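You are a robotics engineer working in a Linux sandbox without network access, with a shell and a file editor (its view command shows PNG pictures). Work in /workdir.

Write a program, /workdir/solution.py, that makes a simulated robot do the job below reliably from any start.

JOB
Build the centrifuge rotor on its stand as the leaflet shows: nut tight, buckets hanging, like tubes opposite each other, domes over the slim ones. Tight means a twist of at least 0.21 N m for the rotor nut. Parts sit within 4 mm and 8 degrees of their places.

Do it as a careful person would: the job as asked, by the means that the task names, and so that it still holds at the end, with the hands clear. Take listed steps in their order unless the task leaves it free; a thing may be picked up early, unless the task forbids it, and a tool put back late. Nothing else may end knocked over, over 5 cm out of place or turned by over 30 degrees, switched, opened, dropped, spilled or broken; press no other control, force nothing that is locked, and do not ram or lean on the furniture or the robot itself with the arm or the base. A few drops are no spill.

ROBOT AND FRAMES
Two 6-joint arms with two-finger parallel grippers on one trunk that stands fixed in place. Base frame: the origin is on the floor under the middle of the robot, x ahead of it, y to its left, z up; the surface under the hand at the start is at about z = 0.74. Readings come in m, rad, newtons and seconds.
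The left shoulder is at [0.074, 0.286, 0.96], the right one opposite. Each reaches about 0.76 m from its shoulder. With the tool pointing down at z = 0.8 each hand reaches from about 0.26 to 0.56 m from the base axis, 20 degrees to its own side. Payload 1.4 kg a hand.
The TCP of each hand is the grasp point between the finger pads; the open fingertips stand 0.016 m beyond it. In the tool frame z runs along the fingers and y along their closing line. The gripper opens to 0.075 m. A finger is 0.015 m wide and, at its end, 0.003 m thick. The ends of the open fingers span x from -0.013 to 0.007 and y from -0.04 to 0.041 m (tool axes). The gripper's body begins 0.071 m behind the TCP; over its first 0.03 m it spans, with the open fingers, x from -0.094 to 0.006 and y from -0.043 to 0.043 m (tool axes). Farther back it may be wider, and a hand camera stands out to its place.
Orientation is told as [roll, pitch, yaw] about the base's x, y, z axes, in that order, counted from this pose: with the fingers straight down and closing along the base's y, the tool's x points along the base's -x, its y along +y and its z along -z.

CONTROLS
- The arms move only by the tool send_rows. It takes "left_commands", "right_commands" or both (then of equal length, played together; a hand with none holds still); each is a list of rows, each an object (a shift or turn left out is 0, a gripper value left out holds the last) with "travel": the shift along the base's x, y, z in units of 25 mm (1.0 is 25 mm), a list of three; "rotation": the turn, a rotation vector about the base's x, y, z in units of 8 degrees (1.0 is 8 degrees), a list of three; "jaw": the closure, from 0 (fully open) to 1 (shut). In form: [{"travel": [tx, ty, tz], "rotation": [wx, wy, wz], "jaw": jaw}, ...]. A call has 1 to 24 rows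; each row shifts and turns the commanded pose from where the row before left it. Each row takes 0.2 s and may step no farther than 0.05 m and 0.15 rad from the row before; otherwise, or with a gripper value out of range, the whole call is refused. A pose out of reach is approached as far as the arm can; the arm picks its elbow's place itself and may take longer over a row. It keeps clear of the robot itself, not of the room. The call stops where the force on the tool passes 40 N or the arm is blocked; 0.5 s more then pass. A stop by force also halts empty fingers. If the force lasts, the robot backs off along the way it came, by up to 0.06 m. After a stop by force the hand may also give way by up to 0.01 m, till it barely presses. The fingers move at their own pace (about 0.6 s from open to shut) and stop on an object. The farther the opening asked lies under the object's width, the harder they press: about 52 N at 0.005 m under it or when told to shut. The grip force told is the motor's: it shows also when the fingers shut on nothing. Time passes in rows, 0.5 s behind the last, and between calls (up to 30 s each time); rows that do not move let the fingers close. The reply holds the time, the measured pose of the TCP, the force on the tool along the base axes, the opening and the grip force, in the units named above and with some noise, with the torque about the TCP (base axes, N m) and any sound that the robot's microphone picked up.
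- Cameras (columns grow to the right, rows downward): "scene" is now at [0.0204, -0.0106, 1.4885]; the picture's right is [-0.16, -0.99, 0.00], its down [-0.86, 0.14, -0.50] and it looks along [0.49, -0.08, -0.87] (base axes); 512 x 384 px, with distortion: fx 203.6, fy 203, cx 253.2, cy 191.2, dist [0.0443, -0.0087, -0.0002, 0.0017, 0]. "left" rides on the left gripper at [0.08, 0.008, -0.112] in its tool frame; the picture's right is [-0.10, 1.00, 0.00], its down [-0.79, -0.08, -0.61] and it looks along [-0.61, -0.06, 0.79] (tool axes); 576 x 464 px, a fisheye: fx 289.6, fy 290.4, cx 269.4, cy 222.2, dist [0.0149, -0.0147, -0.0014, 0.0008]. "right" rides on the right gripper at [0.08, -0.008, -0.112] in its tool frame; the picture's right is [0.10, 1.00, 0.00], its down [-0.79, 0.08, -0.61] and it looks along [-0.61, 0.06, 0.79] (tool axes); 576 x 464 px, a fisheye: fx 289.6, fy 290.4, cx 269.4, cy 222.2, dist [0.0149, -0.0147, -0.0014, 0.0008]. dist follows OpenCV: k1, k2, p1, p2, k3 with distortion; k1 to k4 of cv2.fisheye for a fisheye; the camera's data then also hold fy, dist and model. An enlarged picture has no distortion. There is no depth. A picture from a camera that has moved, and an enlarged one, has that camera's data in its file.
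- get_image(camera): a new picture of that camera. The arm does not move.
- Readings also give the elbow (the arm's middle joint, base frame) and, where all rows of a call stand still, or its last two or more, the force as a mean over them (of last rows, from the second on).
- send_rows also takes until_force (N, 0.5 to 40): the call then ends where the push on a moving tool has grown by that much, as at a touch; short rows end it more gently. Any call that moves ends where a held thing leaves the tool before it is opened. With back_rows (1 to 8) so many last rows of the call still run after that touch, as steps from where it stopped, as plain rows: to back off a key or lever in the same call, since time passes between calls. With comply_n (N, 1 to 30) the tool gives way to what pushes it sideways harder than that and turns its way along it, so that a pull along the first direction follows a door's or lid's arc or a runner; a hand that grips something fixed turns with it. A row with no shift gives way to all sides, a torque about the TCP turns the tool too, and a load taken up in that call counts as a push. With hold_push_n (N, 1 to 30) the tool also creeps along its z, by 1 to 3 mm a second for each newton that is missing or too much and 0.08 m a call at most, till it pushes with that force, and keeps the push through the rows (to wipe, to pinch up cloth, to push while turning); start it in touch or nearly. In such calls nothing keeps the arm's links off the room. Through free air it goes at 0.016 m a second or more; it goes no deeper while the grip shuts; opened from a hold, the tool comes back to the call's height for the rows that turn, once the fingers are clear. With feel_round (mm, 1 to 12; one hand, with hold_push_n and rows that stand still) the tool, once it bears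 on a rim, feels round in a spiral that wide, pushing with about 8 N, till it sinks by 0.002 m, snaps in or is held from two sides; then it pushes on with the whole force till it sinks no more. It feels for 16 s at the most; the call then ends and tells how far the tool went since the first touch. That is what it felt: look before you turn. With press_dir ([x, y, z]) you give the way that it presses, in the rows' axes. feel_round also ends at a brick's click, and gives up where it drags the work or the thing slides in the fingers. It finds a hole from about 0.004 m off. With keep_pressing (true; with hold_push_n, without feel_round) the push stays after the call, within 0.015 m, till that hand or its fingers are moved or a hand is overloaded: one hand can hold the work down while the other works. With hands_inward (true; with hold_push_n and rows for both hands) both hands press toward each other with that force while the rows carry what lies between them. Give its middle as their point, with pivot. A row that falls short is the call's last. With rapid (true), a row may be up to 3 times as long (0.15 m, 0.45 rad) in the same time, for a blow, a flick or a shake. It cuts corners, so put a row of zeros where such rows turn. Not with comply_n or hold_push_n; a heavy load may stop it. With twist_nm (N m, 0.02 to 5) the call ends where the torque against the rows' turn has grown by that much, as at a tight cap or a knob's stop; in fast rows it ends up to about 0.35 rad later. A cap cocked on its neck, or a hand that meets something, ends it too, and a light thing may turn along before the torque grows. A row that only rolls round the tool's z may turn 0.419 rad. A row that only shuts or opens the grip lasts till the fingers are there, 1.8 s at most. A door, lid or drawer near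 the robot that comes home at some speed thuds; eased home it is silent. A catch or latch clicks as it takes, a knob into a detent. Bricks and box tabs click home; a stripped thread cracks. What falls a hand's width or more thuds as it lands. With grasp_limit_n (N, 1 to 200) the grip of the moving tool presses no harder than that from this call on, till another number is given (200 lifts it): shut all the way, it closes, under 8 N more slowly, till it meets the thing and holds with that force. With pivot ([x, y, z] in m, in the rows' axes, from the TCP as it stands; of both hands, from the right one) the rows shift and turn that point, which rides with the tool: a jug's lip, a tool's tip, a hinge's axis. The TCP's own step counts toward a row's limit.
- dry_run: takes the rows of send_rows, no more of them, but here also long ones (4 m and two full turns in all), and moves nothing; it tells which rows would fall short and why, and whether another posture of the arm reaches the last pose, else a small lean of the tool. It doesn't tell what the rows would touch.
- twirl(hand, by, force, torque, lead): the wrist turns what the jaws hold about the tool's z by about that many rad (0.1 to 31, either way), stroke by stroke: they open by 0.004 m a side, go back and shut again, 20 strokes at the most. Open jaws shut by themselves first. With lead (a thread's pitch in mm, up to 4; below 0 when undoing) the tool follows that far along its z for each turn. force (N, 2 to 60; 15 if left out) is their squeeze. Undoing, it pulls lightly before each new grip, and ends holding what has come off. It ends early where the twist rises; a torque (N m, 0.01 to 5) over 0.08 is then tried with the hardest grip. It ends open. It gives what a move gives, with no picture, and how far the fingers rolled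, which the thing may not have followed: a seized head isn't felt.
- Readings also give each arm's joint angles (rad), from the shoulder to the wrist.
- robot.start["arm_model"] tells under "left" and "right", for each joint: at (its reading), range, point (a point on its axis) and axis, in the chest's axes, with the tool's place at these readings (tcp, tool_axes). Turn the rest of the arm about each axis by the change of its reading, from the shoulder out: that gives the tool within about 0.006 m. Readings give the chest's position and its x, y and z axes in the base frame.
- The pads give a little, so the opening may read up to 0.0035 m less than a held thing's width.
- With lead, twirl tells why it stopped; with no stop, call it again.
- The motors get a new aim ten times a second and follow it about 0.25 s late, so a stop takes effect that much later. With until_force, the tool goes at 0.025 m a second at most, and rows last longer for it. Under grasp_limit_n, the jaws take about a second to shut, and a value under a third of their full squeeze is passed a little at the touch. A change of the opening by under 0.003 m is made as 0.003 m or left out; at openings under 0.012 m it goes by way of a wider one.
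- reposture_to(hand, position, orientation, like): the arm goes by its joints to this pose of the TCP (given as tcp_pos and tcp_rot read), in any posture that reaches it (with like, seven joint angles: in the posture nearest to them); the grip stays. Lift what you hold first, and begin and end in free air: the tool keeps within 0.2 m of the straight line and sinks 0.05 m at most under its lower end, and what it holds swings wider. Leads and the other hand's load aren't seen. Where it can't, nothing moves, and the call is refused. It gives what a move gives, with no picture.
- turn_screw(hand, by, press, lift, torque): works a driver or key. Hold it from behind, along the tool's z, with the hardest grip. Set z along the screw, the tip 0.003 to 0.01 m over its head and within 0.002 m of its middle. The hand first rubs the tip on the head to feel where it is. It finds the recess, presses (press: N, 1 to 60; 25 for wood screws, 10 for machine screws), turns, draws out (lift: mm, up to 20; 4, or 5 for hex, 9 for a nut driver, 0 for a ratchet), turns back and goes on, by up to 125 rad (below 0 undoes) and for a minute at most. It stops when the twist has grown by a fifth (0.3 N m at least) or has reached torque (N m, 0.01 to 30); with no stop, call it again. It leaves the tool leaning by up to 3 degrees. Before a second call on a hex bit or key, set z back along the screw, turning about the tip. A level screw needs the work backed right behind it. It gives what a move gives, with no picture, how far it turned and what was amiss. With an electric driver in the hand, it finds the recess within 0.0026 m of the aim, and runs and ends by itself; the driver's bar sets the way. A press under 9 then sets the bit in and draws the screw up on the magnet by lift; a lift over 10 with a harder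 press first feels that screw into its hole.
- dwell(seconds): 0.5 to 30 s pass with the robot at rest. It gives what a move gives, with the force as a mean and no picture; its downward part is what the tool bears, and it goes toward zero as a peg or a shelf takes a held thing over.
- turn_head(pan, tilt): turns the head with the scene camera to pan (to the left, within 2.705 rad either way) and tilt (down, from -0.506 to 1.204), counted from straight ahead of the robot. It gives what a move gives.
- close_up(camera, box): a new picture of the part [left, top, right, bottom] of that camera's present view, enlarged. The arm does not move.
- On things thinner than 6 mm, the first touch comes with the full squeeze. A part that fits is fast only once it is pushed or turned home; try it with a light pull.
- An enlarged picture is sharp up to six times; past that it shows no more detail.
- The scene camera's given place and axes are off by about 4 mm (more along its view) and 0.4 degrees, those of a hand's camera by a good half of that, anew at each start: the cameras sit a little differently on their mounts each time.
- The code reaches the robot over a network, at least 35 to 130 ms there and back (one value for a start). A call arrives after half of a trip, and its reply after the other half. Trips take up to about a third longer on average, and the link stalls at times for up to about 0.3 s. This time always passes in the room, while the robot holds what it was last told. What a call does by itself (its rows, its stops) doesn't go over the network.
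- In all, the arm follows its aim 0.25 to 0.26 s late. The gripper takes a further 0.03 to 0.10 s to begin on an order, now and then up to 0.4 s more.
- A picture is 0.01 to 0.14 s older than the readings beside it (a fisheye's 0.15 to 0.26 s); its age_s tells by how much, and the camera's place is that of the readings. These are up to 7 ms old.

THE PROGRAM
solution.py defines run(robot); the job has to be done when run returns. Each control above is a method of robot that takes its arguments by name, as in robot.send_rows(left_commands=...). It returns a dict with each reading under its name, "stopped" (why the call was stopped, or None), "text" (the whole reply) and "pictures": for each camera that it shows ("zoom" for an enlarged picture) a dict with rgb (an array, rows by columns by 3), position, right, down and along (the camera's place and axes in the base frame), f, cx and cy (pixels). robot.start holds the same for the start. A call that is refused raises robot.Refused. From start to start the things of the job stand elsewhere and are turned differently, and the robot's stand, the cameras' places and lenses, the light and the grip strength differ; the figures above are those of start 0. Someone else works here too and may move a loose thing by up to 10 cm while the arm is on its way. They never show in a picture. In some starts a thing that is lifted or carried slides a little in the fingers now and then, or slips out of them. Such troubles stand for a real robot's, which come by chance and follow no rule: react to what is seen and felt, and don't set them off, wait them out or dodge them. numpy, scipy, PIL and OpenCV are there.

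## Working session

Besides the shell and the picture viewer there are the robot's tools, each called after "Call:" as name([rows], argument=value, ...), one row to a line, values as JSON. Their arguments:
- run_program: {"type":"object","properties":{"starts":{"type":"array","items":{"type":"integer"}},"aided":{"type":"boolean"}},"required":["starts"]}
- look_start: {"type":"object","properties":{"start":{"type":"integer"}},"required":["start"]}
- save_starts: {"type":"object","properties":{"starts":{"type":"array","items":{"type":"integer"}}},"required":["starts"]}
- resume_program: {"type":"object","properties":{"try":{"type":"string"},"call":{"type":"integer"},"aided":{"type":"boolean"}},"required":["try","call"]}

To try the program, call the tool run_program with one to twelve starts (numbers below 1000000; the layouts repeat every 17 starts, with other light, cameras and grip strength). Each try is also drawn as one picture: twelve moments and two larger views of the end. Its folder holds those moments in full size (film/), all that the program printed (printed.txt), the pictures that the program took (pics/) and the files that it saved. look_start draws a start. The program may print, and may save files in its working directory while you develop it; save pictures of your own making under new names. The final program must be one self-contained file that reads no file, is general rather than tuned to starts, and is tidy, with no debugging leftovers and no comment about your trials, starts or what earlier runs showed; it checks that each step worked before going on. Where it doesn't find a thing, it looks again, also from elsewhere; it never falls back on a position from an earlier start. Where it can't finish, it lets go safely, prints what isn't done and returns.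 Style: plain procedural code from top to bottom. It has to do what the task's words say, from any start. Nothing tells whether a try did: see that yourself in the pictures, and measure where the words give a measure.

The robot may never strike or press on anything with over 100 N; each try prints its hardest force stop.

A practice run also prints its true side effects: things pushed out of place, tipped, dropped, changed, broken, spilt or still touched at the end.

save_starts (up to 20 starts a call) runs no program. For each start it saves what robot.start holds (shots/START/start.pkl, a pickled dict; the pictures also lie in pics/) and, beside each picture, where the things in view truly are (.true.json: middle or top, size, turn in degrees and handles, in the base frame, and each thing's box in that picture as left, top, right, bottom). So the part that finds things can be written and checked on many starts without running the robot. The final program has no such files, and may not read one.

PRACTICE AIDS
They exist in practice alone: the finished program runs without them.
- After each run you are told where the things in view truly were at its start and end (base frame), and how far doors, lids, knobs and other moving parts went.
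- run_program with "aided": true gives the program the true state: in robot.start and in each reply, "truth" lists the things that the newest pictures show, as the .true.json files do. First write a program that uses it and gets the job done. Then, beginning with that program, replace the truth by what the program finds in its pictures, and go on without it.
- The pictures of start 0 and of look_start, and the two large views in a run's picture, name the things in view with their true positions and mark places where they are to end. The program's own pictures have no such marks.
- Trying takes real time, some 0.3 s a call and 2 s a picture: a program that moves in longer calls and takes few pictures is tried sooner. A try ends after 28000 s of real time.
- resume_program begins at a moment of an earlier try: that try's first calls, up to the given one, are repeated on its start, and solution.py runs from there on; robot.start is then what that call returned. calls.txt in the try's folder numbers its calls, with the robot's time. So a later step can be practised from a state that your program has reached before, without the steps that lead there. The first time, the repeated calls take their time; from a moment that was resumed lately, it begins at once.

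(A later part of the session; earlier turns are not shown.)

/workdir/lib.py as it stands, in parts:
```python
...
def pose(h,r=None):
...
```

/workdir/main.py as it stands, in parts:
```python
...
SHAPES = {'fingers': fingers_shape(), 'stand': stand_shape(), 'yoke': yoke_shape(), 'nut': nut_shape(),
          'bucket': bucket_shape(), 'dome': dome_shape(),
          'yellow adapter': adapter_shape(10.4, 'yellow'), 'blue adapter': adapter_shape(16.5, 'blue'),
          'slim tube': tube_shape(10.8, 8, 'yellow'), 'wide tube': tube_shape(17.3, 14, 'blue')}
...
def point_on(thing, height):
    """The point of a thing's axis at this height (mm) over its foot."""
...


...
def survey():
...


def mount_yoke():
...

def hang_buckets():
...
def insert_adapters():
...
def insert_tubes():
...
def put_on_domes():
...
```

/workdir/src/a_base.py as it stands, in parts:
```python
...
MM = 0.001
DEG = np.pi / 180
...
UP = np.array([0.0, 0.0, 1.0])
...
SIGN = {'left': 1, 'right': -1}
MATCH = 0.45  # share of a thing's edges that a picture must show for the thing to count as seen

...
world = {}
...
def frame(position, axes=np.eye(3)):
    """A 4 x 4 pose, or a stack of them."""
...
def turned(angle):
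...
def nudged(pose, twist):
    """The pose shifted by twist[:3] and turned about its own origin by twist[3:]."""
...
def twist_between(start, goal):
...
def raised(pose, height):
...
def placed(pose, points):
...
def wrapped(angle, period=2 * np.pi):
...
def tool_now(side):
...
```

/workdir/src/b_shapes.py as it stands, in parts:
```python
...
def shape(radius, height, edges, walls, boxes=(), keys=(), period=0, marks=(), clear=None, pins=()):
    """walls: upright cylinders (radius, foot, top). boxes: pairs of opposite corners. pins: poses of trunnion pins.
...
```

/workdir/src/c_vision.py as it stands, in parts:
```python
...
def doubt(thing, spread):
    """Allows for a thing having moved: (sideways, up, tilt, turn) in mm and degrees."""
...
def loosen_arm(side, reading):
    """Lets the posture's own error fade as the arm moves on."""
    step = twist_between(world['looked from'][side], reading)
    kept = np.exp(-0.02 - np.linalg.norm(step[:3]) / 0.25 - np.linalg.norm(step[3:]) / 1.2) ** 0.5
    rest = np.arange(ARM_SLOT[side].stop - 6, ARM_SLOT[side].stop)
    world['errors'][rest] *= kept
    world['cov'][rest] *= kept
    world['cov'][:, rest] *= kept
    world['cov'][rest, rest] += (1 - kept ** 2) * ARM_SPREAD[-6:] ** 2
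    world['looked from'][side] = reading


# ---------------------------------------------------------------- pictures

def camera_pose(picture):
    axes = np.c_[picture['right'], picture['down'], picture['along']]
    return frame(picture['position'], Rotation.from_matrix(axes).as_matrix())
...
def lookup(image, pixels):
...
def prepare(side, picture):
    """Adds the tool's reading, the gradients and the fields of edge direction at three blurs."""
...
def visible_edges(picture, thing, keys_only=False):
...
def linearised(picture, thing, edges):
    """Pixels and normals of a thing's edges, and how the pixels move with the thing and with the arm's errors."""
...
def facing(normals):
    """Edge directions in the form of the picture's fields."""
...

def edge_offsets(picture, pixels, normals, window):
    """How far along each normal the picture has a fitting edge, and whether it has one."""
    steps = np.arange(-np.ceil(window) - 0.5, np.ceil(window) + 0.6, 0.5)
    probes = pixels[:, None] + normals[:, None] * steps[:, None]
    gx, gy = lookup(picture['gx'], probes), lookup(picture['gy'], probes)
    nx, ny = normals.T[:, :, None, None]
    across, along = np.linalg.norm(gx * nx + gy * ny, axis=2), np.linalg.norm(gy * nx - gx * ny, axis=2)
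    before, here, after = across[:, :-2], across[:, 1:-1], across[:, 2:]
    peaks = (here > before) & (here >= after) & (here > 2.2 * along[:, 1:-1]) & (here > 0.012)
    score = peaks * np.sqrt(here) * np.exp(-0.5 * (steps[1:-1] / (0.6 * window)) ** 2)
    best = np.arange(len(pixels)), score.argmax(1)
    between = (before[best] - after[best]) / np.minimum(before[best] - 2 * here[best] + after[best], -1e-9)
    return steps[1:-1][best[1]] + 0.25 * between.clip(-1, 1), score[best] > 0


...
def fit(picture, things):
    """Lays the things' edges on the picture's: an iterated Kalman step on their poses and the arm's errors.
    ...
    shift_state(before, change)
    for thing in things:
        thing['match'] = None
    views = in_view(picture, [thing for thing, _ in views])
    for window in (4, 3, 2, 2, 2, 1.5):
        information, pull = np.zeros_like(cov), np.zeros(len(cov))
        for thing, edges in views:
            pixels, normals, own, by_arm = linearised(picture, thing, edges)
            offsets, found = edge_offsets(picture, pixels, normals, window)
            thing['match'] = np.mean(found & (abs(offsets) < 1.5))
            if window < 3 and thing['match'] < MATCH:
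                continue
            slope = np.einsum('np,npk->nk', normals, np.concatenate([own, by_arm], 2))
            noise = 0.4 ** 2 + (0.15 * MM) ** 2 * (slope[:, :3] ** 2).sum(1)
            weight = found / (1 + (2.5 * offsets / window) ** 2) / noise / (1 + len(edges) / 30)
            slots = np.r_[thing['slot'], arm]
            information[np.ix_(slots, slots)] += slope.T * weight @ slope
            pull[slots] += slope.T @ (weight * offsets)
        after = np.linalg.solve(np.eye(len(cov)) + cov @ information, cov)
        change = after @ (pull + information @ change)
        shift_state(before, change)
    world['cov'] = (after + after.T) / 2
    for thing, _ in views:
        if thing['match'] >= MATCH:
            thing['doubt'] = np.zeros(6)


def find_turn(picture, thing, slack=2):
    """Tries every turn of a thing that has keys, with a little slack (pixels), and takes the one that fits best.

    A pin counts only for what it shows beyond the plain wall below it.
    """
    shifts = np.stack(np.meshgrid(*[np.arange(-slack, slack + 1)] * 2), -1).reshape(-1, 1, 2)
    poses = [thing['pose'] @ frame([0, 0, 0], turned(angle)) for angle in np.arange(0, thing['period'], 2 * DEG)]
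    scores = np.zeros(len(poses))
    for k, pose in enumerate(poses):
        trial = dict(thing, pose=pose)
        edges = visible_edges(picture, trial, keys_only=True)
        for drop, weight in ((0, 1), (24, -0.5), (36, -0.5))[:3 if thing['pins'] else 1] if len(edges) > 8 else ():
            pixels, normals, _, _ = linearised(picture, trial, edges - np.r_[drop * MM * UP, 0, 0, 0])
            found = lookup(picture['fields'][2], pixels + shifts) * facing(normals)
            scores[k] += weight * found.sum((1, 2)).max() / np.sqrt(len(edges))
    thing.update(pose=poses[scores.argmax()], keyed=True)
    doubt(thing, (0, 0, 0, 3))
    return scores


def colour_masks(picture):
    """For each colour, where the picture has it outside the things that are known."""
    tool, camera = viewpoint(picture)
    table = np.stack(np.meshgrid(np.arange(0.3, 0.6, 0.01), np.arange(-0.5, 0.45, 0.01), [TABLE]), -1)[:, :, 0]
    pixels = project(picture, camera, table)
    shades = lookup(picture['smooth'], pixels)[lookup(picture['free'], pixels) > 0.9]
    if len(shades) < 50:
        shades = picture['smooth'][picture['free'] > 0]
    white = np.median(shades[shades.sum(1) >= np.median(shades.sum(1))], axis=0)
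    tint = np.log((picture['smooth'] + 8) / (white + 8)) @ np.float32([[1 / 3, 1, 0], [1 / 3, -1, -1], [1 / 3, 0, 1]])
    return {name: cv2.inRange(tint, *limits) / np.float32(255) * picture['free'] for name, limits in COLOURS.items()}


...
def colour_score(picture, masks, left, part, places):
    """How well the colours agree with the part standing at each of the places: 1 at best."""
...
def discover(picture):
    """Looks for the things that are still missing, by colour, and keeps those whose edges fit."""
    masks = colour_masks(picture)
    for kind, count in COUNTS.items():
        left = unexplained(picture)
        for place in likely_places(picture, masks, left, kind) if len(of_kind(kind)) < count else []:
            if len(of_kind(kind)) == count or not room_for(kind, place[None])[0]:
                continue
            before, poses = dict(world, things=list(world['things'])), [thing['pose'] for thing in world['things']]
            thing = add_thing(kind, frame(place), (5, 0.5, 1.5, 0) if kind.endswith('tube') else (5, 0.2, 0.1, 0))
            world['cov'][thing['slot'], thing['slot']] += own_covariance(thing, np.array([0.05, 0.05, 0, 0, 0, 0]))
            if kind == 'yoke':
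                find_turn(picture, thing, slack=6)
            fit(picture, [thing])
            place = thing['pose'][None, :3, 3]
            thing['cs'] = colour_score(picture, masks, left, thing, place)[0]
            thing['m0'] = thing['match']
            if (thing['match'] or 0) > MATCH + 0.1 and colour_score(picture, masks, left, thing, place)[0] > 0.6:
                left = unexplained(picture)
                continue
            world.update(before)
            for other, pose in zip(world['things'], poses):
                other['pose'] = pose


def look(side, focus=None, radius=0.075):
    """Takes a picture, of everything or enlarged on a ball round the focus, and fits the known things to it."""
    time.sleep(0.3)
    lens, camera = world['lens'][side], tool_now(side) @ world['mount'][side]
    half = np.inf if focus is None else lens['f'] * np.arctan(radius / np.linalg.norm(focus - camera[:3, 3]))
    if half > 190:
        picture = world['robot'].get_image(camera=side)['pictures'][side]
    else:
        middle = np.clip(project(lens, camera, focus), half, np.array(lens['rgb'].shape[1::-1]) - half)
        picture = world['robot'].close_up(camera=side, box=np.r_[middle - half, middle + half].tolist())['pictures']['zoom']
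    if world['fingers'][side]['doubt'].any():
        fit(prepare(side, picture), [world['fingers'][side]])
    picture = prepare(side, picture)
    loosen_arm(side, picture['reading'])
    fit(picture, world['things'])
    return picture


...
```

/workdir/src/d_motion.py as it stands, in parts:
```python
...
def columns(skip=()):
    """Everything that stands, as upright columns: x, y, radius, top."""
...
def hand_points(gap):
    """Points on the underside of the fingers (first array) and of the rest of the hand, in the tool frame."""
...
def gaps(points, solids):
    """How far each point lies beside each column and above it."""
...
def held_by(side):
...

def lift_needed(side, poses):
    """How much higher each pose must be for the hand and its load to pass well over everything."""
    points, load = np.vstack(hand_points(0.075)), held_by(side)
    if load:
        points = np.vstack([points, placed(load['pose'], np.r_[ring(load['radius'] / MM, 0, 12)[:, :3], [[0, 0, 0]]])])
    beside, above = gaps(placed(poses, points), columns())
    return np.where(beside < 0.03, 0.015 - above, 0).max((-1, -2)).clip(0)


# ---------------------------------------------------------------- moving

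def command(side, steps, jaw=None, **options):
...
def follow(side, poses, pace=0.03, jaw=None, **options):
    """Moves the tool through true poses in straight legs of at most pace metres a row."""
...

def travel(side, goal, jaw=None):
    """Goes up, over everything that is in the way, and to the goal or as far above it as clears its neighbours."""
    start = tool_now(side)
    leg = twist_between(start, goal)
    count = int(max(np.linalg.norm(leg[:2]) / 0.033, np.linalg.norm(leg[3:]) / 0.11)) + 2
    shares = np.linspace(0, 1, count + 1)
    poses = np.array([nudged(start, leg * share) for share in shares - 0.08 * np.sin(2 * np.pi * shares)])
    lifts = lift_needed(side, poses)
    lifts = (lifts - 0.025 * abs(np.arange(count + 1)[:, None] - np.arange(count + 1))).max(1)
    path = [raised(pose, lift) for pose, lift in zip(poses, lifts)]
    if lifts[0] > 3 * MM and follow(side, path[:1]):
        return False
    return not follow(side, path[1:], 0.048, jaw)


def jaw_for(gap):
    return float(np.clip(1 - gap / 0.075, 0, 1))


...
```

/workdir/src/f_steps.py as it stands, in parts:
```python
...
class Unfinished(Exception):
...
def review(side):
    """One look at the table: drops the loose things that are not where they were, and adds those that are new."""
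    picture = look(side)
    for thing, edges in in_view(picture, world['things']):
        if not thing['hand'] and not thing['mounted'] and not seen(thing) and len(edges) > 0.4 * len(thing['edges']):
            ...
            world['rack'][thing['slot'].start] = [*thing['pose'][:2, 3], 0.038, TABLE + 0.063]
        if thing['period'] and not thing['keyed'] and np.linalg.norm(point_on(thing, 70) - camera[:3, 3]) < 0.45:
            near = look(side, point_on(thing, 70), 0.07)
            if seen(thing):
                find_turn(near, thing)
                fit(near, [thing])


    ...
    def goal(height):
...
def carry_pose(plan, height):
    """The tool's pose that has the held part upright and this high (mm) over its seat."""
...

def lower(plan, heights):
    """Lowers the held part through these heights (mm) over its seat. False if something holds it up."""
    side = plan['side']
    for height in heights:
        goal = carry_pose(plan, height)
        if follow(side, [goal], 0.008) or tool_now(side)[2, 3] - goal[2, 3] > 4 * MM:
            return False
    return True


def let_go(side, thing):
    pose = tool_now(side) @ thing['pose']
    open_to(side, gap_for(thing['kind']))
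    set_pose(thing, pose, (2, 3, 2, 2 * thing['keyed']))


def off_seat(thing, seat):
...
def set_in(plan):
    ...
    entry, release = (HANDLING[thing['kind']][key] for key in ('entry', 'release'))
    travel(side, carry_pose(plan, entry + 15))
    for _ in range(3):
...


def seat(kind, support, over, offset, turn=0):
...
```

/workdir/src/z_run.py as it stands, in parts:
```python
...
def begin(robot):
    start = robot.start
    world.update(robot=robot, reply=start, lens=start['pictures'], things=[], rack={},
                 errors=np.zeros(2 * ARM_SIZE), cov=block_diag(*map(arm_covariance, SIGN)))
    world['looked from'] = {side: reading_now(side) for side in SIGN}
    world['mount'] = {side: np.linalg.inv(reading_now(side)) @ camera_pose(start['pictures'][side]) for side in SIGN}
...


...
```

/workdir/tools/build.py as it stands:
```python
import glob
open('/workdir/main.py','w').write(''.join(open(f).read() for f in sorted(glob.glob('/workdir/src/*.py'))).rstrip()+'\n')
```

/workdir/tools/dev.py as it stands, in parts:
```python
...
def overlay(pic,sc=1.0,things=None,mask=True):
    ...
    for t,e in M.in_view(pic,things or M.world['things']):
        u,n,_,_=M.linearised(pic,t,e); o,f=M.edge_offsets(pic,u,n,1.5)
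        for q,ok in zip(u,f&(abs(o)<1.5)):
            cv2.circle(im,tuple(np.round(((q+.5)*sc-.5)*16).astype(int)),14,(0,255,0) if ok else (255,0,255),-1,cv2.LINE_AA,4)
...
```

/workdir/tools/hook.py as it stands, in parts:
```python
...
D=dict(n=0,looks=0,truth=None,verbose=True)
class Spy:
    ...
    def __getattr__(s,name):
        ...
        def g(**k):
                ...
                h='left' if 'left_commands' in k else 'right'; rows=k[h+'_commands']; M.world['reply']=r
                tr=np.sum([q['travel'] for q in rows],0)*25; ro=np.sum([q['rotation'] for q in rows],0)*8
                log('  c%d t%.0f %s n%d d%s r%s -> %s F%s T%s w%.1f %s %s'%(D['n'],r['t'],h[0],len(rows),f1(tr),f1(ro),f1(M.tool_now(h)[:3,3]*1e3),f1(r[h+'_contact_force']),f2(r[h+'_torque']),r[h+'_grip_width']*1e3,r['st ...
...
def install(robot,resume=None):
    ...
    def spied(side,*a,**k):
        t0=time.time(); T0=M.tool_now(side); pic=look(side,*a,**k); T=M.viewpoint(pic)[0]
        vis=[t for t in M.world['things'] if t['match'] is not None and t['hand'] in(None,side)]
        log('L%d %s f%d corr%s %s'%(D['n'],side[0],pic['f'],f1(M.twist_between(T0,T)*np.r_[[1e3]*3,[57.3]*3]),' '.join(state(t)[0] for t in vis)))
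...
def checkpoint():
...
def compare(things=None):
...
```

```bash
cd /workdir && python - <<'E'
p='src/c_vision.py'; s=open(p).read()
a=s.index('def find_turn'); b=s.index('def colour_masks')
s=s[:a]+'''def key_score(picture, thing, edges, slack):
    """How well a thing's keys lie on the picture's edges when all may shift together by the slack (pixels)."""
    shifts = np.stack(np.meshgrid(*[np.arange(-slack, slack + 1)] * 2), -1).reshape(-1, 1, 2)
    pixels, normals, _, _ = linearised(picture, thing, edges)
    return (lookup(picture['fields'][2], pixels + shifts) * facing(normals)).sum((1, 2)).max()


def pin_score(picture, thing, edges, slack):
    """The same for the faint pins, which count only for what they show beyond the plain wall below them."""
    strengths = []
    for drop in (0, 22, 34):
        pixels, normals, _, _ = linearised(picture, thing, edges - np.r_[drop * MM * UP, 0, 0, 0])
        across, along = gradients(picture, pixels, normals, np.arange(-slack, slack + 1))
        strength = (across - 1.5 * along).max(1).clip(0)
        strengths.append(strength / (strength + 0.01))
    return (strengths[0] - np.maximum(*strengths[1:])).sum()


def find_turn(picture, thing, slack=2):
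    """Tries every turn of a thing that has keys and takes the one that fits best, if it stands out."""
    angles = np.arange(0, thing['period'], 2.5 * DEG)
    trials = [dict(thing, pose=thing['pose'] @ frame([0, 0, 0], turned(angle))) for angle in angles]
    views = [(trial, visible_edges(picture, trial, keys_only=True)) for trial in trials]
    score = pin_score if thing['pins'] else key_score
    scores = np.array([score(picture, *view, slack) / np.sqrt(len(view[1])) if len(view[1]) > 8 else 0 for view in views])
    others = scores[abs(wrapped(angles - angles[scores.argmax()], thing['period'])) > 14 * DEG]
    if scores.max() > (max(1.3 * others.max(), 1.2) if thing['pins'] else 0):
        thing.update(pose=trials[scores.argmax()]['pose'], keyed=True)
        doubt(thing, (0, 0, 0, 3))


'''+s[b:]
a=s.index('def edge_offsets'); b=s.index("    before, here, after = across")
s=s[:a]+'''def gradients(picture, pixels, normals, steps):
    """The picture's gradient across and along each edge, at these steps along its normal."""
    probes = pixels[:, None] + normals[:, None] * steps[:, None]
    gx, gy = lookup(picture['gx'], probes), lookup(picture['gy'], probes)
    nx, ny = normals.T[:, :, None, None]
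    return np.linalg.norm(gx * nx + gy * ny, axis=2), np.linalg.norm(gy * nx - gx * ny, axis=2)


def edge_offsets(picture, pixels, normals, window):
    """How far along each normal the picture has a fitting edge, and whether it has one."""
    steps = np.arange(-np.ceil(window) - 0.5, np.ceil(window) + 0.6, 0.5)
    across, along = gradients(picture, pixels, normals, steps)
'''+s[b:]
old=s[s.index("            offsets, found = edge_offsets(picture, pixels, normals, window)\n            thing['match']"):s.index("            slots = np.r_[thing['slot'], arm]")]
new='''            slope = np.einsum('np,npk->nk', normals, np.concatenate([own, by_arm], 2))
            per_mm = np.linalg.norm(slope[:, :3], axis=1) * MM
            scale = max(1, 0.35 * np.median(per_mm))
            offsets, found = edge_offsets(picture, pixels, normals, window * scale)
            thing['match'] = np.mean(found & (abs(offsets) < 1.5 * scale))
            if window < 3 and thing['match'] < MATCH:
                continue
            weight = found / (1 + (2.5 * offsets / window / scale) ** 2) / (0.4 ** 2 + (0.15 * per_mm) ** 2) / (1 + len(edges) / 30)
'''
s=s.replace(old,new)
s=s.replace('''    world['looked from'][side] = reading


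''','''    world['looked from'][side] = reading
    for thing in world['things']:
        if not thing['hand']:
            world['cov'][thing['slot'], thing['slot']] += np.diag([1, 1, 0.1, 0, 0, 0]) * (1 - kept) * MM ** 2


''')
s=s.replace("half = np.inf if focus is None else lens['f']","half = np.inf if focus is None else lens['f']").replace("np.array(lens['rgb'].shape[1::-1]) - half","lens['size'] - half")
s=s.replace('''            thing['cs'] = colour_score(picture, masks, left, thing, place)[0]
            thing['m0'] = thing['match']
''','')
open(p,'w').write(s)

p='src/z_run.py'; s=open(p).read()
s=s.replace("lens=start['pictures'], ","")
s=s.replace("    world['looked from'] =","""    world['lens'] = {side: dict(start['pictures'][side], rgb=None, size=np.array(start['pictures'][side]['rgb'].shape[1::-1])) for side in SIGN}
    world['looked from'] =""")
open(p,'w').write(s)

p='src/d_motion.py'; s=open(p).read()
a=s.index('def lift_needed'); b=s.index('# ---------------------------------------------------------------- moving')
s=s[:a]+'''def lift_needed(side, poses):
    """How much higher each pose must be for the hand and its load to pass well over everything."""
    points, load = np.vstack(hand_points(0.075)), held_by(side)
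    radii = np.zeros(len(points))
    if load:
        points, radii = np.vstack([points, load['pose'][:3, 3]]), np.r_[radii, load['radius']]
    beside, above = gaps(placed(poses, points), columns())
    return np.where(beside - radii[:, None] < 0.03, OVERHEAD - above, 0).max((-1, -2)).clip(0)


'''+s[b:]
a=s.index('def travel'); b=s.index('def jaw_for')
s=s[:a]+'''def rise(side, goal):
    """Goes straight up to a pose; a load first takes up some of the way."""
    for _ in range(3):
        if goal[2, 3] - tool_now(side)[2, 3] < 6 * MM or follow(side, [goal]):
            break
    return goal[2, 3] - tool_now(side)[2, 3] < 12 * MM


def travel(side, goal, jaw=None):
    """Goes up, over everything that is in the way, and to the goal or as far above it as clears its neighbours."""
    start = tool_now(side)
    leg = twist_between(start, goal)
    count = int(max(np.linalg.norm(leg[:2]) / 0.033, np.linalg.norm(leg[3:]) / 0.11)) + 2
    shares = np.linspace(0, 1, count + 1)
    poses = np.array([nudged(start, leg * share) for share in shares - 0.08 * np.sin(2 * np.pi * shares)])
    needed = poses[:, 2, 3] + lift_needed(side, poses)
    heights = [min(needed[:k + 2].max(), needed[max(k - 1, 0):].max()) for k in range(count + 1)]
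    path = [raised(pose, height - pose[2, 3]) for pose, height in zip(poses, heights)]
    return rise(side, path[0]) and not follow(side, path[1:], 0.048, jaw)


'''+s[b:]
open(p,'w').write(s)
p='src/a_base.py'; s=open(p).read()
s=s.replace("MATCH = 0.45","OVERHEAD = 0.022  # room kept over things on the way\nMATCH = 0.45")
open(p,'w').write(s)

p='src/f_steps.py'; s=open(p).read()
s=s.replace('''                find_turn(near, thing)
                fit(near, [thing])''','''                find_turn(near, thing)
                fit(near, [thing])''')
s=s.replace("travel(side, carry_pose(plan, entry + 15))","travel(side, carry_pose(plan, entry + 25))")
open(p,'w').write(s)

p='tools/hook.py'; s=open(p).read()
s=s.replace("        t0=time.time(); T0=M.tool_now(side); pic=look(side,*a,**k)","""        os.makedirs('lk',exist_ok=True); st=pickle.dumps({k:v for k,v in M.world.items() if k not in('robot','reply')}|{'reply':{k:v for k,v in M.world['reply'].items() if k!='pictures'}})
        t0=time.time(); T0=M.tool_now(side); pic=look(side,*a,**k); pickle.dump((st,side,{k:v for k,v in pic.items() if k not in('smooth','gx','gy','free','fields','side','reading')},D['truth']),open('lk/%d.pkl'%D['n'],'wb'))""")
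s=s.replace("pic=look(side,*a,**k); pickle.dump","pic=look(side,*a,**k); pickle.dump").replace("'wb')); T=M.viewpoint","'wb'))\n        T=M.viewpoint")
open(p,'w').write(s)
p='tools/dev.py'; s=open(p).read()
s=s.replace("u,n,_,_=M.linearised(pic,t,e); o,f=M.edge_offsets(pic,u,n,1.5)\n        for q,ok in zip(u,f&(abs(o)<1.5)):","u,n,own,_=M.linearised(pic,t,e); k=max(1,.35e-3*np.median(np.linalg.norm(own[:,0,:3],axis=1))); o,f=M.edge_offsets(pic,u,n,1.5*k)\n        for q,ok in zip(u,f&(abs(o)<1.5*k)):")
s+='''def replay(run,n):
    st,side,pic,truth=pickle.load(open('/workdir/runs/%s/lk/%d.pkl'%(run,n),'rb')); M.world.update(pickle.loads(st))
    for t in M.world['things']: t.update(M.SHAPES[t['kind']])
    pic=M.prepare(side,pic); M.loosen_arm(side,pic['reading']); return pic,truth
'''
open(p,'w').write(s)
E
python tools/build.py; sed -n 30,45p tools/hook.py; python -c "import main"
```

```text
    spy=Spy(robot)
    if resume:
        M.world.update(pickle.load(open(resume,'rb'))); M.world['robot']=spy; D['n']=M.world['calls']
    else: M.begin(spy)
    look=M.look
    def spied(side,*a,**k):
        os.makedirs('lk',exist_ok=True); st=pickle.dumps({k:v for k,v in M.world.items() if k not in('robot','reply')}|{'reply':{k:v for k,v in M.world['reply'].items() if k!='pictures'}})
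        t0=time.time(); T0=M.tool_now(side); pic=look(side,*a,**k); pickle.dump((st,side,{k:v for k,v in pic.items() if k not in('smooth','gx','gy','free','fields','side','reading')},D['truth']),open('lk/%d.pkl'%D['n'],'wb'))
        T=M.viewpoint(pic)[0]
        vis=[t for t in M.world['things'] if t['match'] is not None and t['hand'] in(None,side)]
        log('L%d %s f%d corr%s %s'%(D['n'],side[0],pic['f'],f1(M.twist_between(T0,T)*np.r_[[1e3]*3,[57.3]*3]),' '.join(state(t)[0] for t in vis)))
        h=M.held_by(side)
        if h:
            q=truth_of(h); P=T@h['pose']
            log('     held %s at %s lean%s yaw%.1f inhand%s %s'%(h['kind'],f1(M.point_on(h,500*h['height'])*1e3),f1(P[:2,2]*57.3),np.degrees(M.yaw_of(P)),f1(np.r_[M.placed(h['pose'],np.array([[0,0,h['height']]]))[0]*1e3,np.degrees(np.arctan2(-h['pose'][0,2],-h['pose'][2,2])),h['pose'][1,2]*57.3]),q and (q['centre'],q['yaw'],q['tilt'])))
        os.makedirs('ov',exist_ok=True); cv2.imwrite('ov/%04d.jpg'%D['n'],overlay(pic),[1,88])
```

Call:
run_program(starts=[0,3,8], aided=true)

```text
start 0: the program ran to its end; ended at 77 s after 70 calls; force stops 0; side effects: none; picture: runs/010_start0/film.png
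truly, at the start (base frame, m): rotor stand middle [0.485, -0.025, 0.804], turned -75.0 degrees; rotor yoke middle [0.391, 0.235, 0.755], turned -115.0 degrees; rotor bucket middle [0.66, 0.364, 0.784], turned -120.0 degrees; blue tube adapter middle [0.452, -0.164, 0.787], turned -77.0 degrees; wide spin tube middle [0.57, -0.194, 0.803], turned -90.0 degrees; rotor bucket middle [0.628, 0.271, 0.784], turned -71.0 degrees; yellow tube adapter middle [0.457, -0.355, 0.787], turned -83.0 degrees; slim spin tube middle [0.57, -0.252, 0.803], turned -90.0 degrees; aerosol dome middle [0.344, -0.126, 0.77], turned -54.0 degrees; rotor bucket middle [0.575, 0.184, 0.784], turned -85.0 degrees; blue tube adapter middle [0.359, -0.448, 0.787], turned -124.0 degrees; wide spin tube middle [0.569, -0.31, 0.803], turned -90.0 degrees; rotor bucket middle [0.598, 0.105, 0.784], turned -92.0 degrees; yellow tube adapter middle [0.424, -0.282, 0.787], turned -92.0 degrees; slim spin tube middle [0.569, -0.368, 0.803], turned -90.0 degrees; aerosol dome middle [0.308, -0.282, 0.77], turned -98.0 degrees
truly, at the end (base frame, m): rotor stand middle [0.485, -0.025, 0.804], turned -75.0 degrees; rotor yoke middle [0.485, -0.026, 0.84], turned -165.0 degrees; rotor bucket middle [0.66, 0.364, 0.784], turned -120.0 degrees; blue tube adapter middle [0.452, -0.164, 0.787], turned -77.0 degrees; wide spin tube middle [0.57, -0.194, 0.803], turned -90.0 degrees; rotor bucket middle [0.628, 0.271, 0.784], turned -71.0 degrees; yellow tube adapter middle [0.457, -0.355, 0.787], turned -83.0 degrees; slim spin tube middle [0.57, -0.252, 0.803], turned -90.0 degrees; aerosol dome middle [0.344, -0.126, 0.77], turned -54.0 degrees; rotor bucket middle [0.575, 0.184, 0.784], turned -85.0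 degrees; blue tube adapter middle [0.359, -0.448, 0.787], turned -124.0 degrees; wide spin tube middle [0.569, -0.31, 0.803], turned -90.0 degrees; rotor bucket middle [0.598, 0.105, 0.784], turned -92.0 degrees; yellow tube adapter middle [0.424, -0.282, 0.787], turned -92.0 degrees; slim spin tube middle [0.569, -0.368, 0.803], turned -90.0 degrees; aerosol dome middle [0.308, -0.282, 0.77], turned -98.0 degrees
yoke off [0.6 1.7 0.2]

start 3: the program ran to its end; ended at 70 s after 59 calls; force stops 0; side effects: none; picture: runs/010_start3/film.png
truly, at the start (base frame, m): rotor stand middle [0.473, -0.048, 0.804], turned -122.0 degrees; rotor yoke middle [0.365, 0.222, 0.755], turned -85.0 degrees; rotor bucket middle [0.556, 0.343, 0.784], turned -94.0 degrees; blue tube adapter middle [0.429, -0.175, 0.787], turned -96.0 degrees; wide spin tube middle [0.539, -0.252, 0.803], turned -74.0 degrees; rotor bucket middle [0.658, 0.269, 0.784], turned -58.0 degrees; yellow tube adapter middle [0.447, -0.358, 0.787], turned -88.0 degrees; slim spin tube middle [0.555, -0.308, 0.803], turned -74.0 degrees; aerosol dome middle [0.346, -0.192, 0.77], turned -100.0 degrees; rotor bucket middle [0.539, 0.197, 0.784], turned -79.0 degrees; blue tube adapter middle [0.43, -0.44, 0.787], turned -67.0 degrees; wide spin tube middle [0.571, -0.364, 0.803], turned -74.0 degrees; rotor bucket middle [0.581, 0.1, 0.784], turned -111.0 degrees; yellow tube adapter middle [0.429, -0.267, 0.787], turned -89.0 degrees; slim spin tube middle [0.587, -0.419, 0.803], turned -74.0 degrees; aerosol dome middle [0.328, -0.31, 0.77], turned -91.0 degrees
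truly, at the end (base frame, m): rotor stand middle [0.473, -0.048, 0.804], turned -122.0 degrees; rotor yoke middle [0.473, -0.049, 0.84], turned -122.0 degrees; rotor bucket middle [0.556, 0.343, 0.784], turned -94.0 degrees; blue tube adapter middle [0.429, -0.175, 0.787], turned -96.0 degrees; wide spin tube middle [0.539, -0.252, 0.803], turned -74.0 degrees; rotor bucket middle [0.658, 0.269, 0.784], turned -58.0 degrees; yellow tube adapter middle [0.447, -0.358, 0.787], turned -88.0 degrees; slim spin tube middle [0.555, -0.308, 0.803], turned -74.0 degrees; aerosol dome middle [0.346, -0.192, 0.77], turned -100.0 degrees; rotor bucket middle [0.539, 0.197, 0.784], turned -79.0 degrees; blue tube adapter middle [0.43, -0.44, 0.787], turned -67.0 degrees; wide spin tube middle [0.571, -0.364, 0.803], turned -74.0 degrees; rotor bucket middle [0.581, 0.1, 0.784], turned -111.0 degrees; yellow tube adapter middle [0.429, -0.267, 0.787], turned -89.0 degrees; slim spin tube middle [0.587, -0.419, 0.803], turned -74.0 degrees; aerosol dome middle [0.328, -0.31, 0.77], turned -91.0 degrees
yoke off [0.4 1.5 0.2]

start 8: the program ran to its end; ended at 59 s after 51 calls; force stops 0; side effects: none; picture: runs/010_start8/film.png
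truly, at the start (base frame, m): rotor stand middle [0.5, -0.079, 0.804], turned -53.0 degrees; rotor yoke middle [0.41, 0.178, 0.755], turned -98.0 degrees; rotor bucket middle [0.487, 0.359, 0.784], turned -73.0 degrees; blue tube adapter middle [0.45, -0.207, 0.787], turned -93.0 degrees; wide spin tube middle [0.614, -0.248, 0.803], turned -103.0 degrees; rotor bucket middle [0.578, 0.28, 0.784], turned -88.0 degrees; yellow tube adapter middle [0.466, -0.355, 0.787], turned -73.0 degrees; slim spin tube middle [0.601, -0.304, 0.803], turned -103.0 degrees; aerosol dome middle [0.308, -0.204, 0.77], turned -104.0 degrees; rotor bucket middle [0.573, 0.184, 0.784], turned -79.0 degrees; blue tube adapter middle [0.47, -0.453, 0.787], turned -58.0 degrees; wide spin tube middle [0.588, -0.361, 0.803], turned -103.0 degrees; rotor bucket middle [0.577, 0.067, 0.784], turned -97.0 degrees; yellow tube adapter middle [0.475, -0.284, 0.787], turned -107.0 degrees; slim spin tube middle [0.575, -0.417, 0.803], turned -103.0 degrees; aerosol dome middle [0.338, -0.313, 0.77], turned -79.0 degrees
truly, at the end (base frame, m): rotor stand middle [0.5, -0.079, 0.804], turned -53.0 degrees; rotor yoke middle [0.5, -0.079, 0.84], turned -143.0 degrees; rotor bucket middle [0.487, 0.359, 0.784], turned -73.0 degrees; blue tube adapter middle [0.45, -0.207, 0.787], turned -93.0 degrees; wide spin tube middle [0.614, -0.248, 0.803], turned -103.0 degrees; rotor bucket middle [0.578, 0.28, 0.784], turned -88.0 degrees; yellow tube adapter middle [0.466, -0.355, 0.787], turned -73.0 degrees; slim spin tube middle [0.601, -0.304, 0.803], turned -103.0 degrees; aerosol dome middle [0.308, -0.204, 0.77], turned -104.0 degrees; rotor bucket middle [0.573, 0.184, 0.784], turned -79.0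 degrees; blue tube adapter middle [0.47, -0.453, 0.787], turned -58.0 degrees; wide spin tube middle [0.588, -0.361, 0.803], turned -103.0 degrees; rotor bucket middle [0.577, 0.067, 0.784], turned -97.0 degrees; yellow tube adapter middle [0.475, -0.284, 0.787], turned -107.0 degrees; slim spin tube middle [0.575, -0.417, 0.803], turned -103.0 degrees; aerosol dome middle [0.338, -0.313, 0.77], turned -79.0 degrees
yoke off [0.4 0.9 0.2]
```

```bash
cd /workdir && grep -n "bucket\|^==" runs/010_start{0,3,8}/log.txt | cut -c1-150; sed -n '/== set_in/,$p' runs/010_start0/log.txt | cut -c1-170
```

```text
runs/010_start0/log.txt:34:   bucket         est [578.0 188.0 784.4] lean[-0.1 0.0] yaw 96.8 | ([0.575, 0.184, 0.784], -85.0, 0, [0.74, 0.828])
runs/010_start0/log.txt:35:   bucket         est [631.8 275.8 783.7] lean[0.0 0.0] yaw 0.0 | ([0.628, 0.271, 0.784], -71.0, 0, [0.74, 0.828])
runs/010_start0/log.txt:36:   bucket         est [664.3 369.6 783.8] lean[0.0 -0.0] yaw 0.0 | ([0.66, 0.364, 0.784], -120.0, 0, [0.74, 0.828])
runs/010_start0/log.txt:37:   bucket         est [601.6 108.4 784.6] lean[-0.1 0.0] yaw 89.3 | ([0.598, 0.105, 0.784], -92.0, 0, [0.74, 0.828])
runs/010_start0/log.txt:38:== take left yoke score1.36 tilt28 take5 put-45
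runs/010_start0/log.txt:50:== take -> True
runs/010_start0/log.txt:51:== set_in left yoke score1.36 tilt28 take5 put-45
runs/010_start0/log.txt:99:== set_in -> None
runs/010_start3/log.txt:37:   bucket         est [556.1 347.6 783.9] lean[0.1 0.1] yaw 88.0 | ([0.556, 0.343, 0.784], -94.0, 0, [0.74, 0.828])
runs/010_start3/log.txt:38:   bucket         est [540.8 200.0 784.2] lean[-0.0 0.0] yaw 103.2 | ([0.539, 0.197, 0.784], -79.0, 0, [0.74, 0.828])
runs/010_start3/log.txt:39:   bucket         est [660.6 274.0 783.7] lean[-0.0 0.0] yaw 0.0 | ([0.658, 0.269, 0.784], -58.0, 0, [0.74, 0.828])
runs/010_start3/log.txt:40:   bucket         est [583.3 103.5 784.6] lean[-0.1 0.0] yaw 71.0 | ([0.581, 0.1, 0.784], -111.0, 0, [0.74, 0.828])
runs/010_start3/log.txt:41:== take left yoke score1.32 tilt36 take-10 put-45
runs/010_start3/log.txt:51:== take -> True
runs/010_start3/log.txt:52:== set_in left yoke score1.32 tilt36 take-10 put-45
runs/010_start3/log.txt:84:== set_in -> None
runs/010_start8/log.txt:36:   bucket         est [577.5 283.9 784.1] lean[0.0 0.1] yaw 92.4 | ([0.578, 0.28, 0.784], -88.0, 0, [0.74, 0.828])
runs/010_start8/log.txt:37:   bucket         est [574.2 187.6 784.0] lean[-0.1 0.1] yaw 100.5 | ([0.573, 0.184, 0.784], -79.0, 0, [0.74, 0.828])
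runs/010_start8/log.txt:38:   bucket         est [484.7 362.4 783.8] lean[0.1 0.1] yaw 108.8 | ([0.487, 0.359, 0.784], -73.0, 0, [0.74, 0.828])
runs/010_start8/log.txt:39:   bucket         est [578.9 69.7 784.4] lean[-0.1 0.0] yaw 84.4 | ([0.577, 0.067, 0.784], -97.0, 0, [0.74, 0.828])
runs/010_start8/log.txt:40:== take left yoke score1.31 tilt36 take-5 put-50
runs/010_start8/log.txt:49:== take -> True
runs/010_start8/log.txt:50:== set_in left yoke score1.31 tilt36 take-5 put-50
runs/010_start8/log.txt:74:== set_in -> None
== set_in left yoke score1.36 tilt28 take5 put-45
  c33 t44 l n1 d[0.3 0.0 21.7] r[-0.0 -0.0 -0.0] -> [366.9 242.6 785.9] F[1.2 -0.4 -4.9] T[-0.05 0.06 -0.03] w40.8  
  c34 t45 l n1 d[15.1 -2.8 13.0] r[-0.8 -3.9 0.0] -> [381.4 240.5 798.1] F[0.9 -0.6 -5.3] T[0.00 0.08 0.02] w40.8  
  c35 t48 l n12 d[97.5 -257.1 133.1] r[-0.8 -1.1 -49.9] -> [489.9 -10.3 922.3] F[-4.9 3.0 -5.6] T[0.04 -0.02 0.02] w40.8  
  c36 t49 l n1 d[-7.9 -4.6 -1.8] r[0.9 -1.2 -0.5] -> [481.7 -14.7 914.1] F[3.7 -1.4 -4.1] T[0.00 0.04 -0.01] w40.8  
  c37 t50 l n1 d[0.6 -0.1 6.5] r[-0.0 -1.0 0.5] -> [481.7 -15.2 921.7] F[2.6 -2.3 -3.6] T[0.03 0.04 0.00] w40.8  
L38 l f327 corr[1.4 -1.9 -2.3 0.5 0.3 0.0] st2:81 bl3:81 bl4:92 ye5:94 ye6:93 do7:76 wi11:75 yo14:81 bu18:84
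     held yoke at [489.1 -23.7 897.6] lean[-0.5 -0.3] yaw15.6 inhand[-5.3 -1.1 10.2 27.0 0.1] ([0.487, -0.027, 0.896], -165.0, 1)
  c39 t51 l n1 d[-0.9 0.7 -6.9] r[-0.3 0.5 0.1] -> [482.9 -14.6 912.1] F[2.5 -2.0 -2.8] T[0.05 0.03 0.01] w40.8  
  c40 t52 l n1 d[-0.7 -1.1 0.3] r[-0.3 0.1 -0.1] -> [481.1 -15.6 912.9] F[1.5 -1.8 -5.2] T[0.08 0.01 -0.02] w40.8  
L41 l f322 corr[-0.2 -1.2 -0.4 0.1 0.0 -0.1] st2:85 bl3:87 bl4:92 ye5:95 ye6:93 do7:77 wi11:78 yo14:81 bu18:86
     held yoke at [486.3 -23.8 891.1] lean[0.1 0.0] yaw15.5 inhand[-5.3 -1.1 10.2 27.0 0.2] ([0.484, -0.027, 0.89], -165.0, 0)
  c42 t53 l n1 d[1.9 0.6 -3.6] r[0.1 -0.1 0.2] -> [482.0 -16.5 911.8] F[0.6 0.1 -4.5] T[0.03 -0.02 -0.03] w40.8  
  c43 t54 l n1 d[0.4 0.7 -2.7] r[0.2 0.1 0.2] -> [482.4 -16.5 909.6] F[1.7 -1.6 -4.1] T[0.03 0.06 -0.01] w40.8  
L44 l f319 corr[-0.5 -1.2 0.2 -0.0 -0.1 0.0] st2:87 bl3:79 bl4:94 ye5:96 ye6:93 do7:78 wi11:78 yo14:81 bu18:79
     held yoke at [487.7 -24.8 888.1] lean[-0.2 0.3] yaw15.6 inhand[-5.3 -1.1 10.2 27.0 0.2] ([0.486, -0.028, 0.887], -165.0, 0)
  c45 t56 l n1 d[0.6 1.8 -0.7] r[0.3 0.1 0.3] -> [482.1 -15.8 909.7] F[-1.6 0.2 -4.7] T[-0.01 0.05 -0.01] w40.8  
L46 l f319 corr[-0.4 -0.5 0.4 -0.1 -0.0 -0.1] st2:82 bl3:81 bl4:94 ye5:95 ye6:94 do7:76 wi11:75 yo14:83 bu18:86
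     held yoke at [487.8 -23.2 888.0] lean[-0.0 0.1] yaw15.8 inhand[-5.3 -1.1 10.2 27.0 0.2] ([0.485, -0.027, 0.887], -165.0, 0)
  c47 t57 l n1 d[0.4 0.2 -3.5] r[0.0 0.0 -0.1] -> [482.2 -16.4 909.6] F[0.4 -0.7 -4.8] T[0.02 0.06 0.00] w40.8  
  c48 t58 l n2 d[0.1 0.8 -12.4] r[0.1 0.1 0.0] -> [481.4 -14.2 895.4] F[1.0 0.0 -4.1] T[0.07 0.09 -0.01] w40.8  
  c49 t60 l n5 d[0.7 -1.6 -33.2] r[-0.1 -0.1 -0.1] -> [481.5 -14.0 867.1] F[1.5 -0.5 -4.1] T[0.03 0.07 0.02] w40.8  
  c50 t61 l n3 d[1.2 -1.1 53.1] r[0.1 0.1 -0.0] -> [485.0 -18.4 915.7] F[-2.5 1.2 -5.0] T[0.02 0.01 0.00] w40.8  
  c51 t62 l n1 d[-2.7 2.9 4.4] r[0.3 0.3 0.0] -> [481.4 -15.0 916.7] F[-3.5 2.1 -6.1] T[-0.05 0.02 -0.03] w40.8  
L52 l f326 corr[0.8 -0.1 0.5 -0.1 -0.0 0.1] st2:79 bl3:80 bl4:92 ye5:94 ye6:90 do7:77 wi11:78 yo14:80 bu18:86
     held yoke at [487.8 -21.6 894.8] lean[0.4 -0.5] yaw15.9 inhand[-5.3 -1.1 10.2 26.9 0.2] ([0.486, -0.025, 0.894], -164.0, 1)
  c53 t63 l n1 d[0.2 -1.4 -4.4] r[-0.5 -0.5 -0.0] -> [482.9 -15.3 911.7] F[3.2 -3.4 -5.1] T[0.02 0.03 0.03] w40.8  
  c54 t64 l n1 d[-0.6 -0.6 0.4] r[-0.2 -0.2 -0.1] -> [482.3 -15.9 911.2] F[-1.1 1.0 -5.5] T[-0.01 0.01 0.02] w40.8  
L55 l f321 corr[0.5 0.2 -0.1 -0.0 -0.1 -0.1] st2:85 bl3:86 bl4:90 ye5:95 ye6:93 do7:75 wi11:77 yo14:80 bu18:82
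     held yoke at [488.5 -22.6 889.2] lean[0.2 -0.2] yaw15.8 inhand[-5.3 -1.1 10.2 26.9 0.2] ([0.486, -0.026, 0.888], -164.0, 0)
  c56 t65 l n1 d[-0.5 -0.7 -4.9] r[-0.3 -0.3 -0.2] -> [481.9 -14.8 906.1] F[0.2 -1.4 -3.6] T[0.02 0.06 -0.05] w40.8  
  c57 t66 l n2 d[0.3 -1.3 -9.0] r[0.1 0.1 -0.2] -> [483.5 -16.5 903.5] F[-0.2 -0.4 -3.1] T[0.02 0.05 0.01] w40.8  
  c58 t67 l n1 d[-1.1 0.6 16.5] r[0.4 0.6 -0.1] -> [482.9 -15.8 917.1] F[3.2 -1.2 -4.1] T[0.04 0.06 0.00] w40.8  
  c59 t68 l n1 d[-0.6 -0.2 3.0] r[0.0 0.0 0.1] -> [481.6 -15.7 917.6] F[-1.5 0.5 -6.1] T[-0.02 0.04 0.01] w40.8  
L60 l f326 corr[0.7 -0.0 0.4 -0.0 -0.0 0.0] st2:82 bl3:84 bl4:86 ye5:96 ye6:91 do7:77 wi11:77 yo14:83 bu18:85
     held yoke at [487.9 -22.6 896.0] lean[0.1 -0.2] yaw15.6 inhand[-5.3 -1.1 10.2 26.9 0.1] ([0.486, -0.026, 0.895], -165.0, 0)
  c61 t69 l n1 d[0.2 -0.9 -5.6] r[-0.2 -0.1 0.0] -> [483.1 -15.8 915.2] F[4.0 -3.0 -3.5] T[0.07 0.08 0.00] w40.8  
  c62 t70 l n1 d[-0.8 -0.4 -3.2] r[0.0 0.1 0.0] -> [482.2 -15.7 910.5] F[1.3 -1.2 -4.1] T[0.04 -0.03 0.00] w40.8  
L63 l f320 corr[-0.0 -0.8 0.1 0.0 -0.1 -0.0] st2:85 bl3:83 bl4:94 ye5:94 ye6:94 do7:77 wi11:75 yo14:80 bu18:81
     held yoke at [488.0 -22.9 888.9] lean[0.1 -0.0] yaw15.7 inhand[-5.3 -1.1 10.2 26.9 0.2] ([0.486, -0.026, 0.888], -165.0, 0)
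  c64 t71 l n1 d[0.1 -0.7 -4.6] r[-0.0 -0.1 -0.0] -> [481.7 -16.3 906.5] F[1.2 -1.1 -3.9] T[0.03 0.07 -0.01] w40.8  
  c65 t72 l n2 d[0.5 -0.1 -9.4] r[-0.1 -0.2 -0.0] -> [481.5 -16.0 896.8] F[0.7 -0.4 -4.4] T[0.01 0.06 0.03] w40.8  
  c66 t74 l n5 d[0.6 -0.6 -34.7] r[-0.1 -0.2 -0.0] -> [481.0 -15.7 865.4] F[0.4 0.5 -3.6] T[0.03 0.06 -0.01] w40.8  
L67 l f301 corr[0.4 -0.5 -0.1 0.0 0.1 -0.1] st2:89 bl3:88 bl4:84 ye5:91 ye6:82 do7:75 wi11:82 yo14:79 bu18:77
     held yoke at [487.2 -23.1 843.5] lean[-0.5 0.0] yaw15.6 inhand[-5.3 -1.1 10.2 27.0 0.1] ([0.485, -0.026, 0.843], -165.0, 1)
  c68 t76 l n1 d[0.0 0.0 0.0] r[0.0 0.0 0.0] -> [486.9 -19.9 868.1] F[0.5 -0.8 -0.7] T[0.06 0.05 0.01] w57.0  
  c69 t76 l n2 d[0.3 0.4 40.0] r[-0.0 -0.0 0.0] -> [492.5 -24.2 920.3] F[-0.2 0.3 0.0] T[0.00 -0.05 0.02] w57.0  
L70 l f338 corr[1.2 -1.6 1.3 -0.2 -0.1 0.0] st2:86 bl3:89 bl4:92 ye5:95 ye6:94 do7:84 wi11:87 yo14:84
== set_in -> None
   yoke           est [488.2 -23.7 840.8] lean[0.2 0.0] yaw 15.5 | ([0.485, -0.026, 0.84], -165.0, 0, [0.825, 0.855])
   stand          est [488.6 -24.0 803.7] lean[0.2 -0.0] yaw 15.7 | ([0.485, -0.025, 0.804], -75.0, 0, [0.74, 0.869])
```

```bash
cd /workdir && python - <<'E'
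p='src/f_steps.py'; s=open(p).read()
s=s.replace("""        if thing['period'] and not thing['keyed'] and np.linalg.norm(point_on(thing, 70) - camera[:3, 3]) < 0.45:
            near = look(side, point_on(thing, 70), 0.07)""","""        if thing['period'] and not thing['keyed'] and np.linalg.norm(point_on(thing, 70) - camera[:3, 3]) < 0.55:
            near = look(side, point_on(thing, 70), 0.08)""")
a=s.index('def lower'); b=s.index('def let_go')
s=s[:a]+'''def lower(plan, heights):
    """Lowers the held part through these heights (mm) over its seat. False if something holds it up."""
    side = plan['side']
    for height in heights:
        goal = carry_pose(plan, height)
        for _ in range(2):
            if follow(side, [goal], 0.008):
                return False
            if tool_now(side)[2, 3] - goal[2, 3] < 2.5 * MM:
                break
        else:
            return False
    return True


'''+s[b:]
open(p,'w').write(s)
p='tools/hook.py'; s=open(p).read()
s=s.replace("                tr=np.sum(","""                pickle.dump((D['n'],h,k,{a:b for a,b in r.items() if a not in('pictures','truth')},(M.held_by(h) or {}).get('kind')),open('moves.pkl','ab'))
                tr=np.sum(""")
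open(p,'w').write(s)
E
python tools/build.py; ls runs/010_start{0,3,8}/ck
cat > solution.py <<'E'
import sys; sys.path.insert(0,'/workdir/tools')
from hook import *
def run(robot):
    install(robot)
    M.survey(); compare(); checkpoint()
    M.mount_yoke(); checkpoint()
    M.hang_buckets(); checkpoint()
    M.insert_adapters(); checkpoint()
    M.insert_tubes(); checkpoint()
    M.put_on_domes(); checkpoint()
E
```

```text
runs/010_start0/ck:
21.pkl
32.pkl
70.pkl

runs/010_start3/ck:
25.pkl
34.pkl
59.pkl

runs/010_start8/ck:
24.pkl
32.pkl
51.pkl
```

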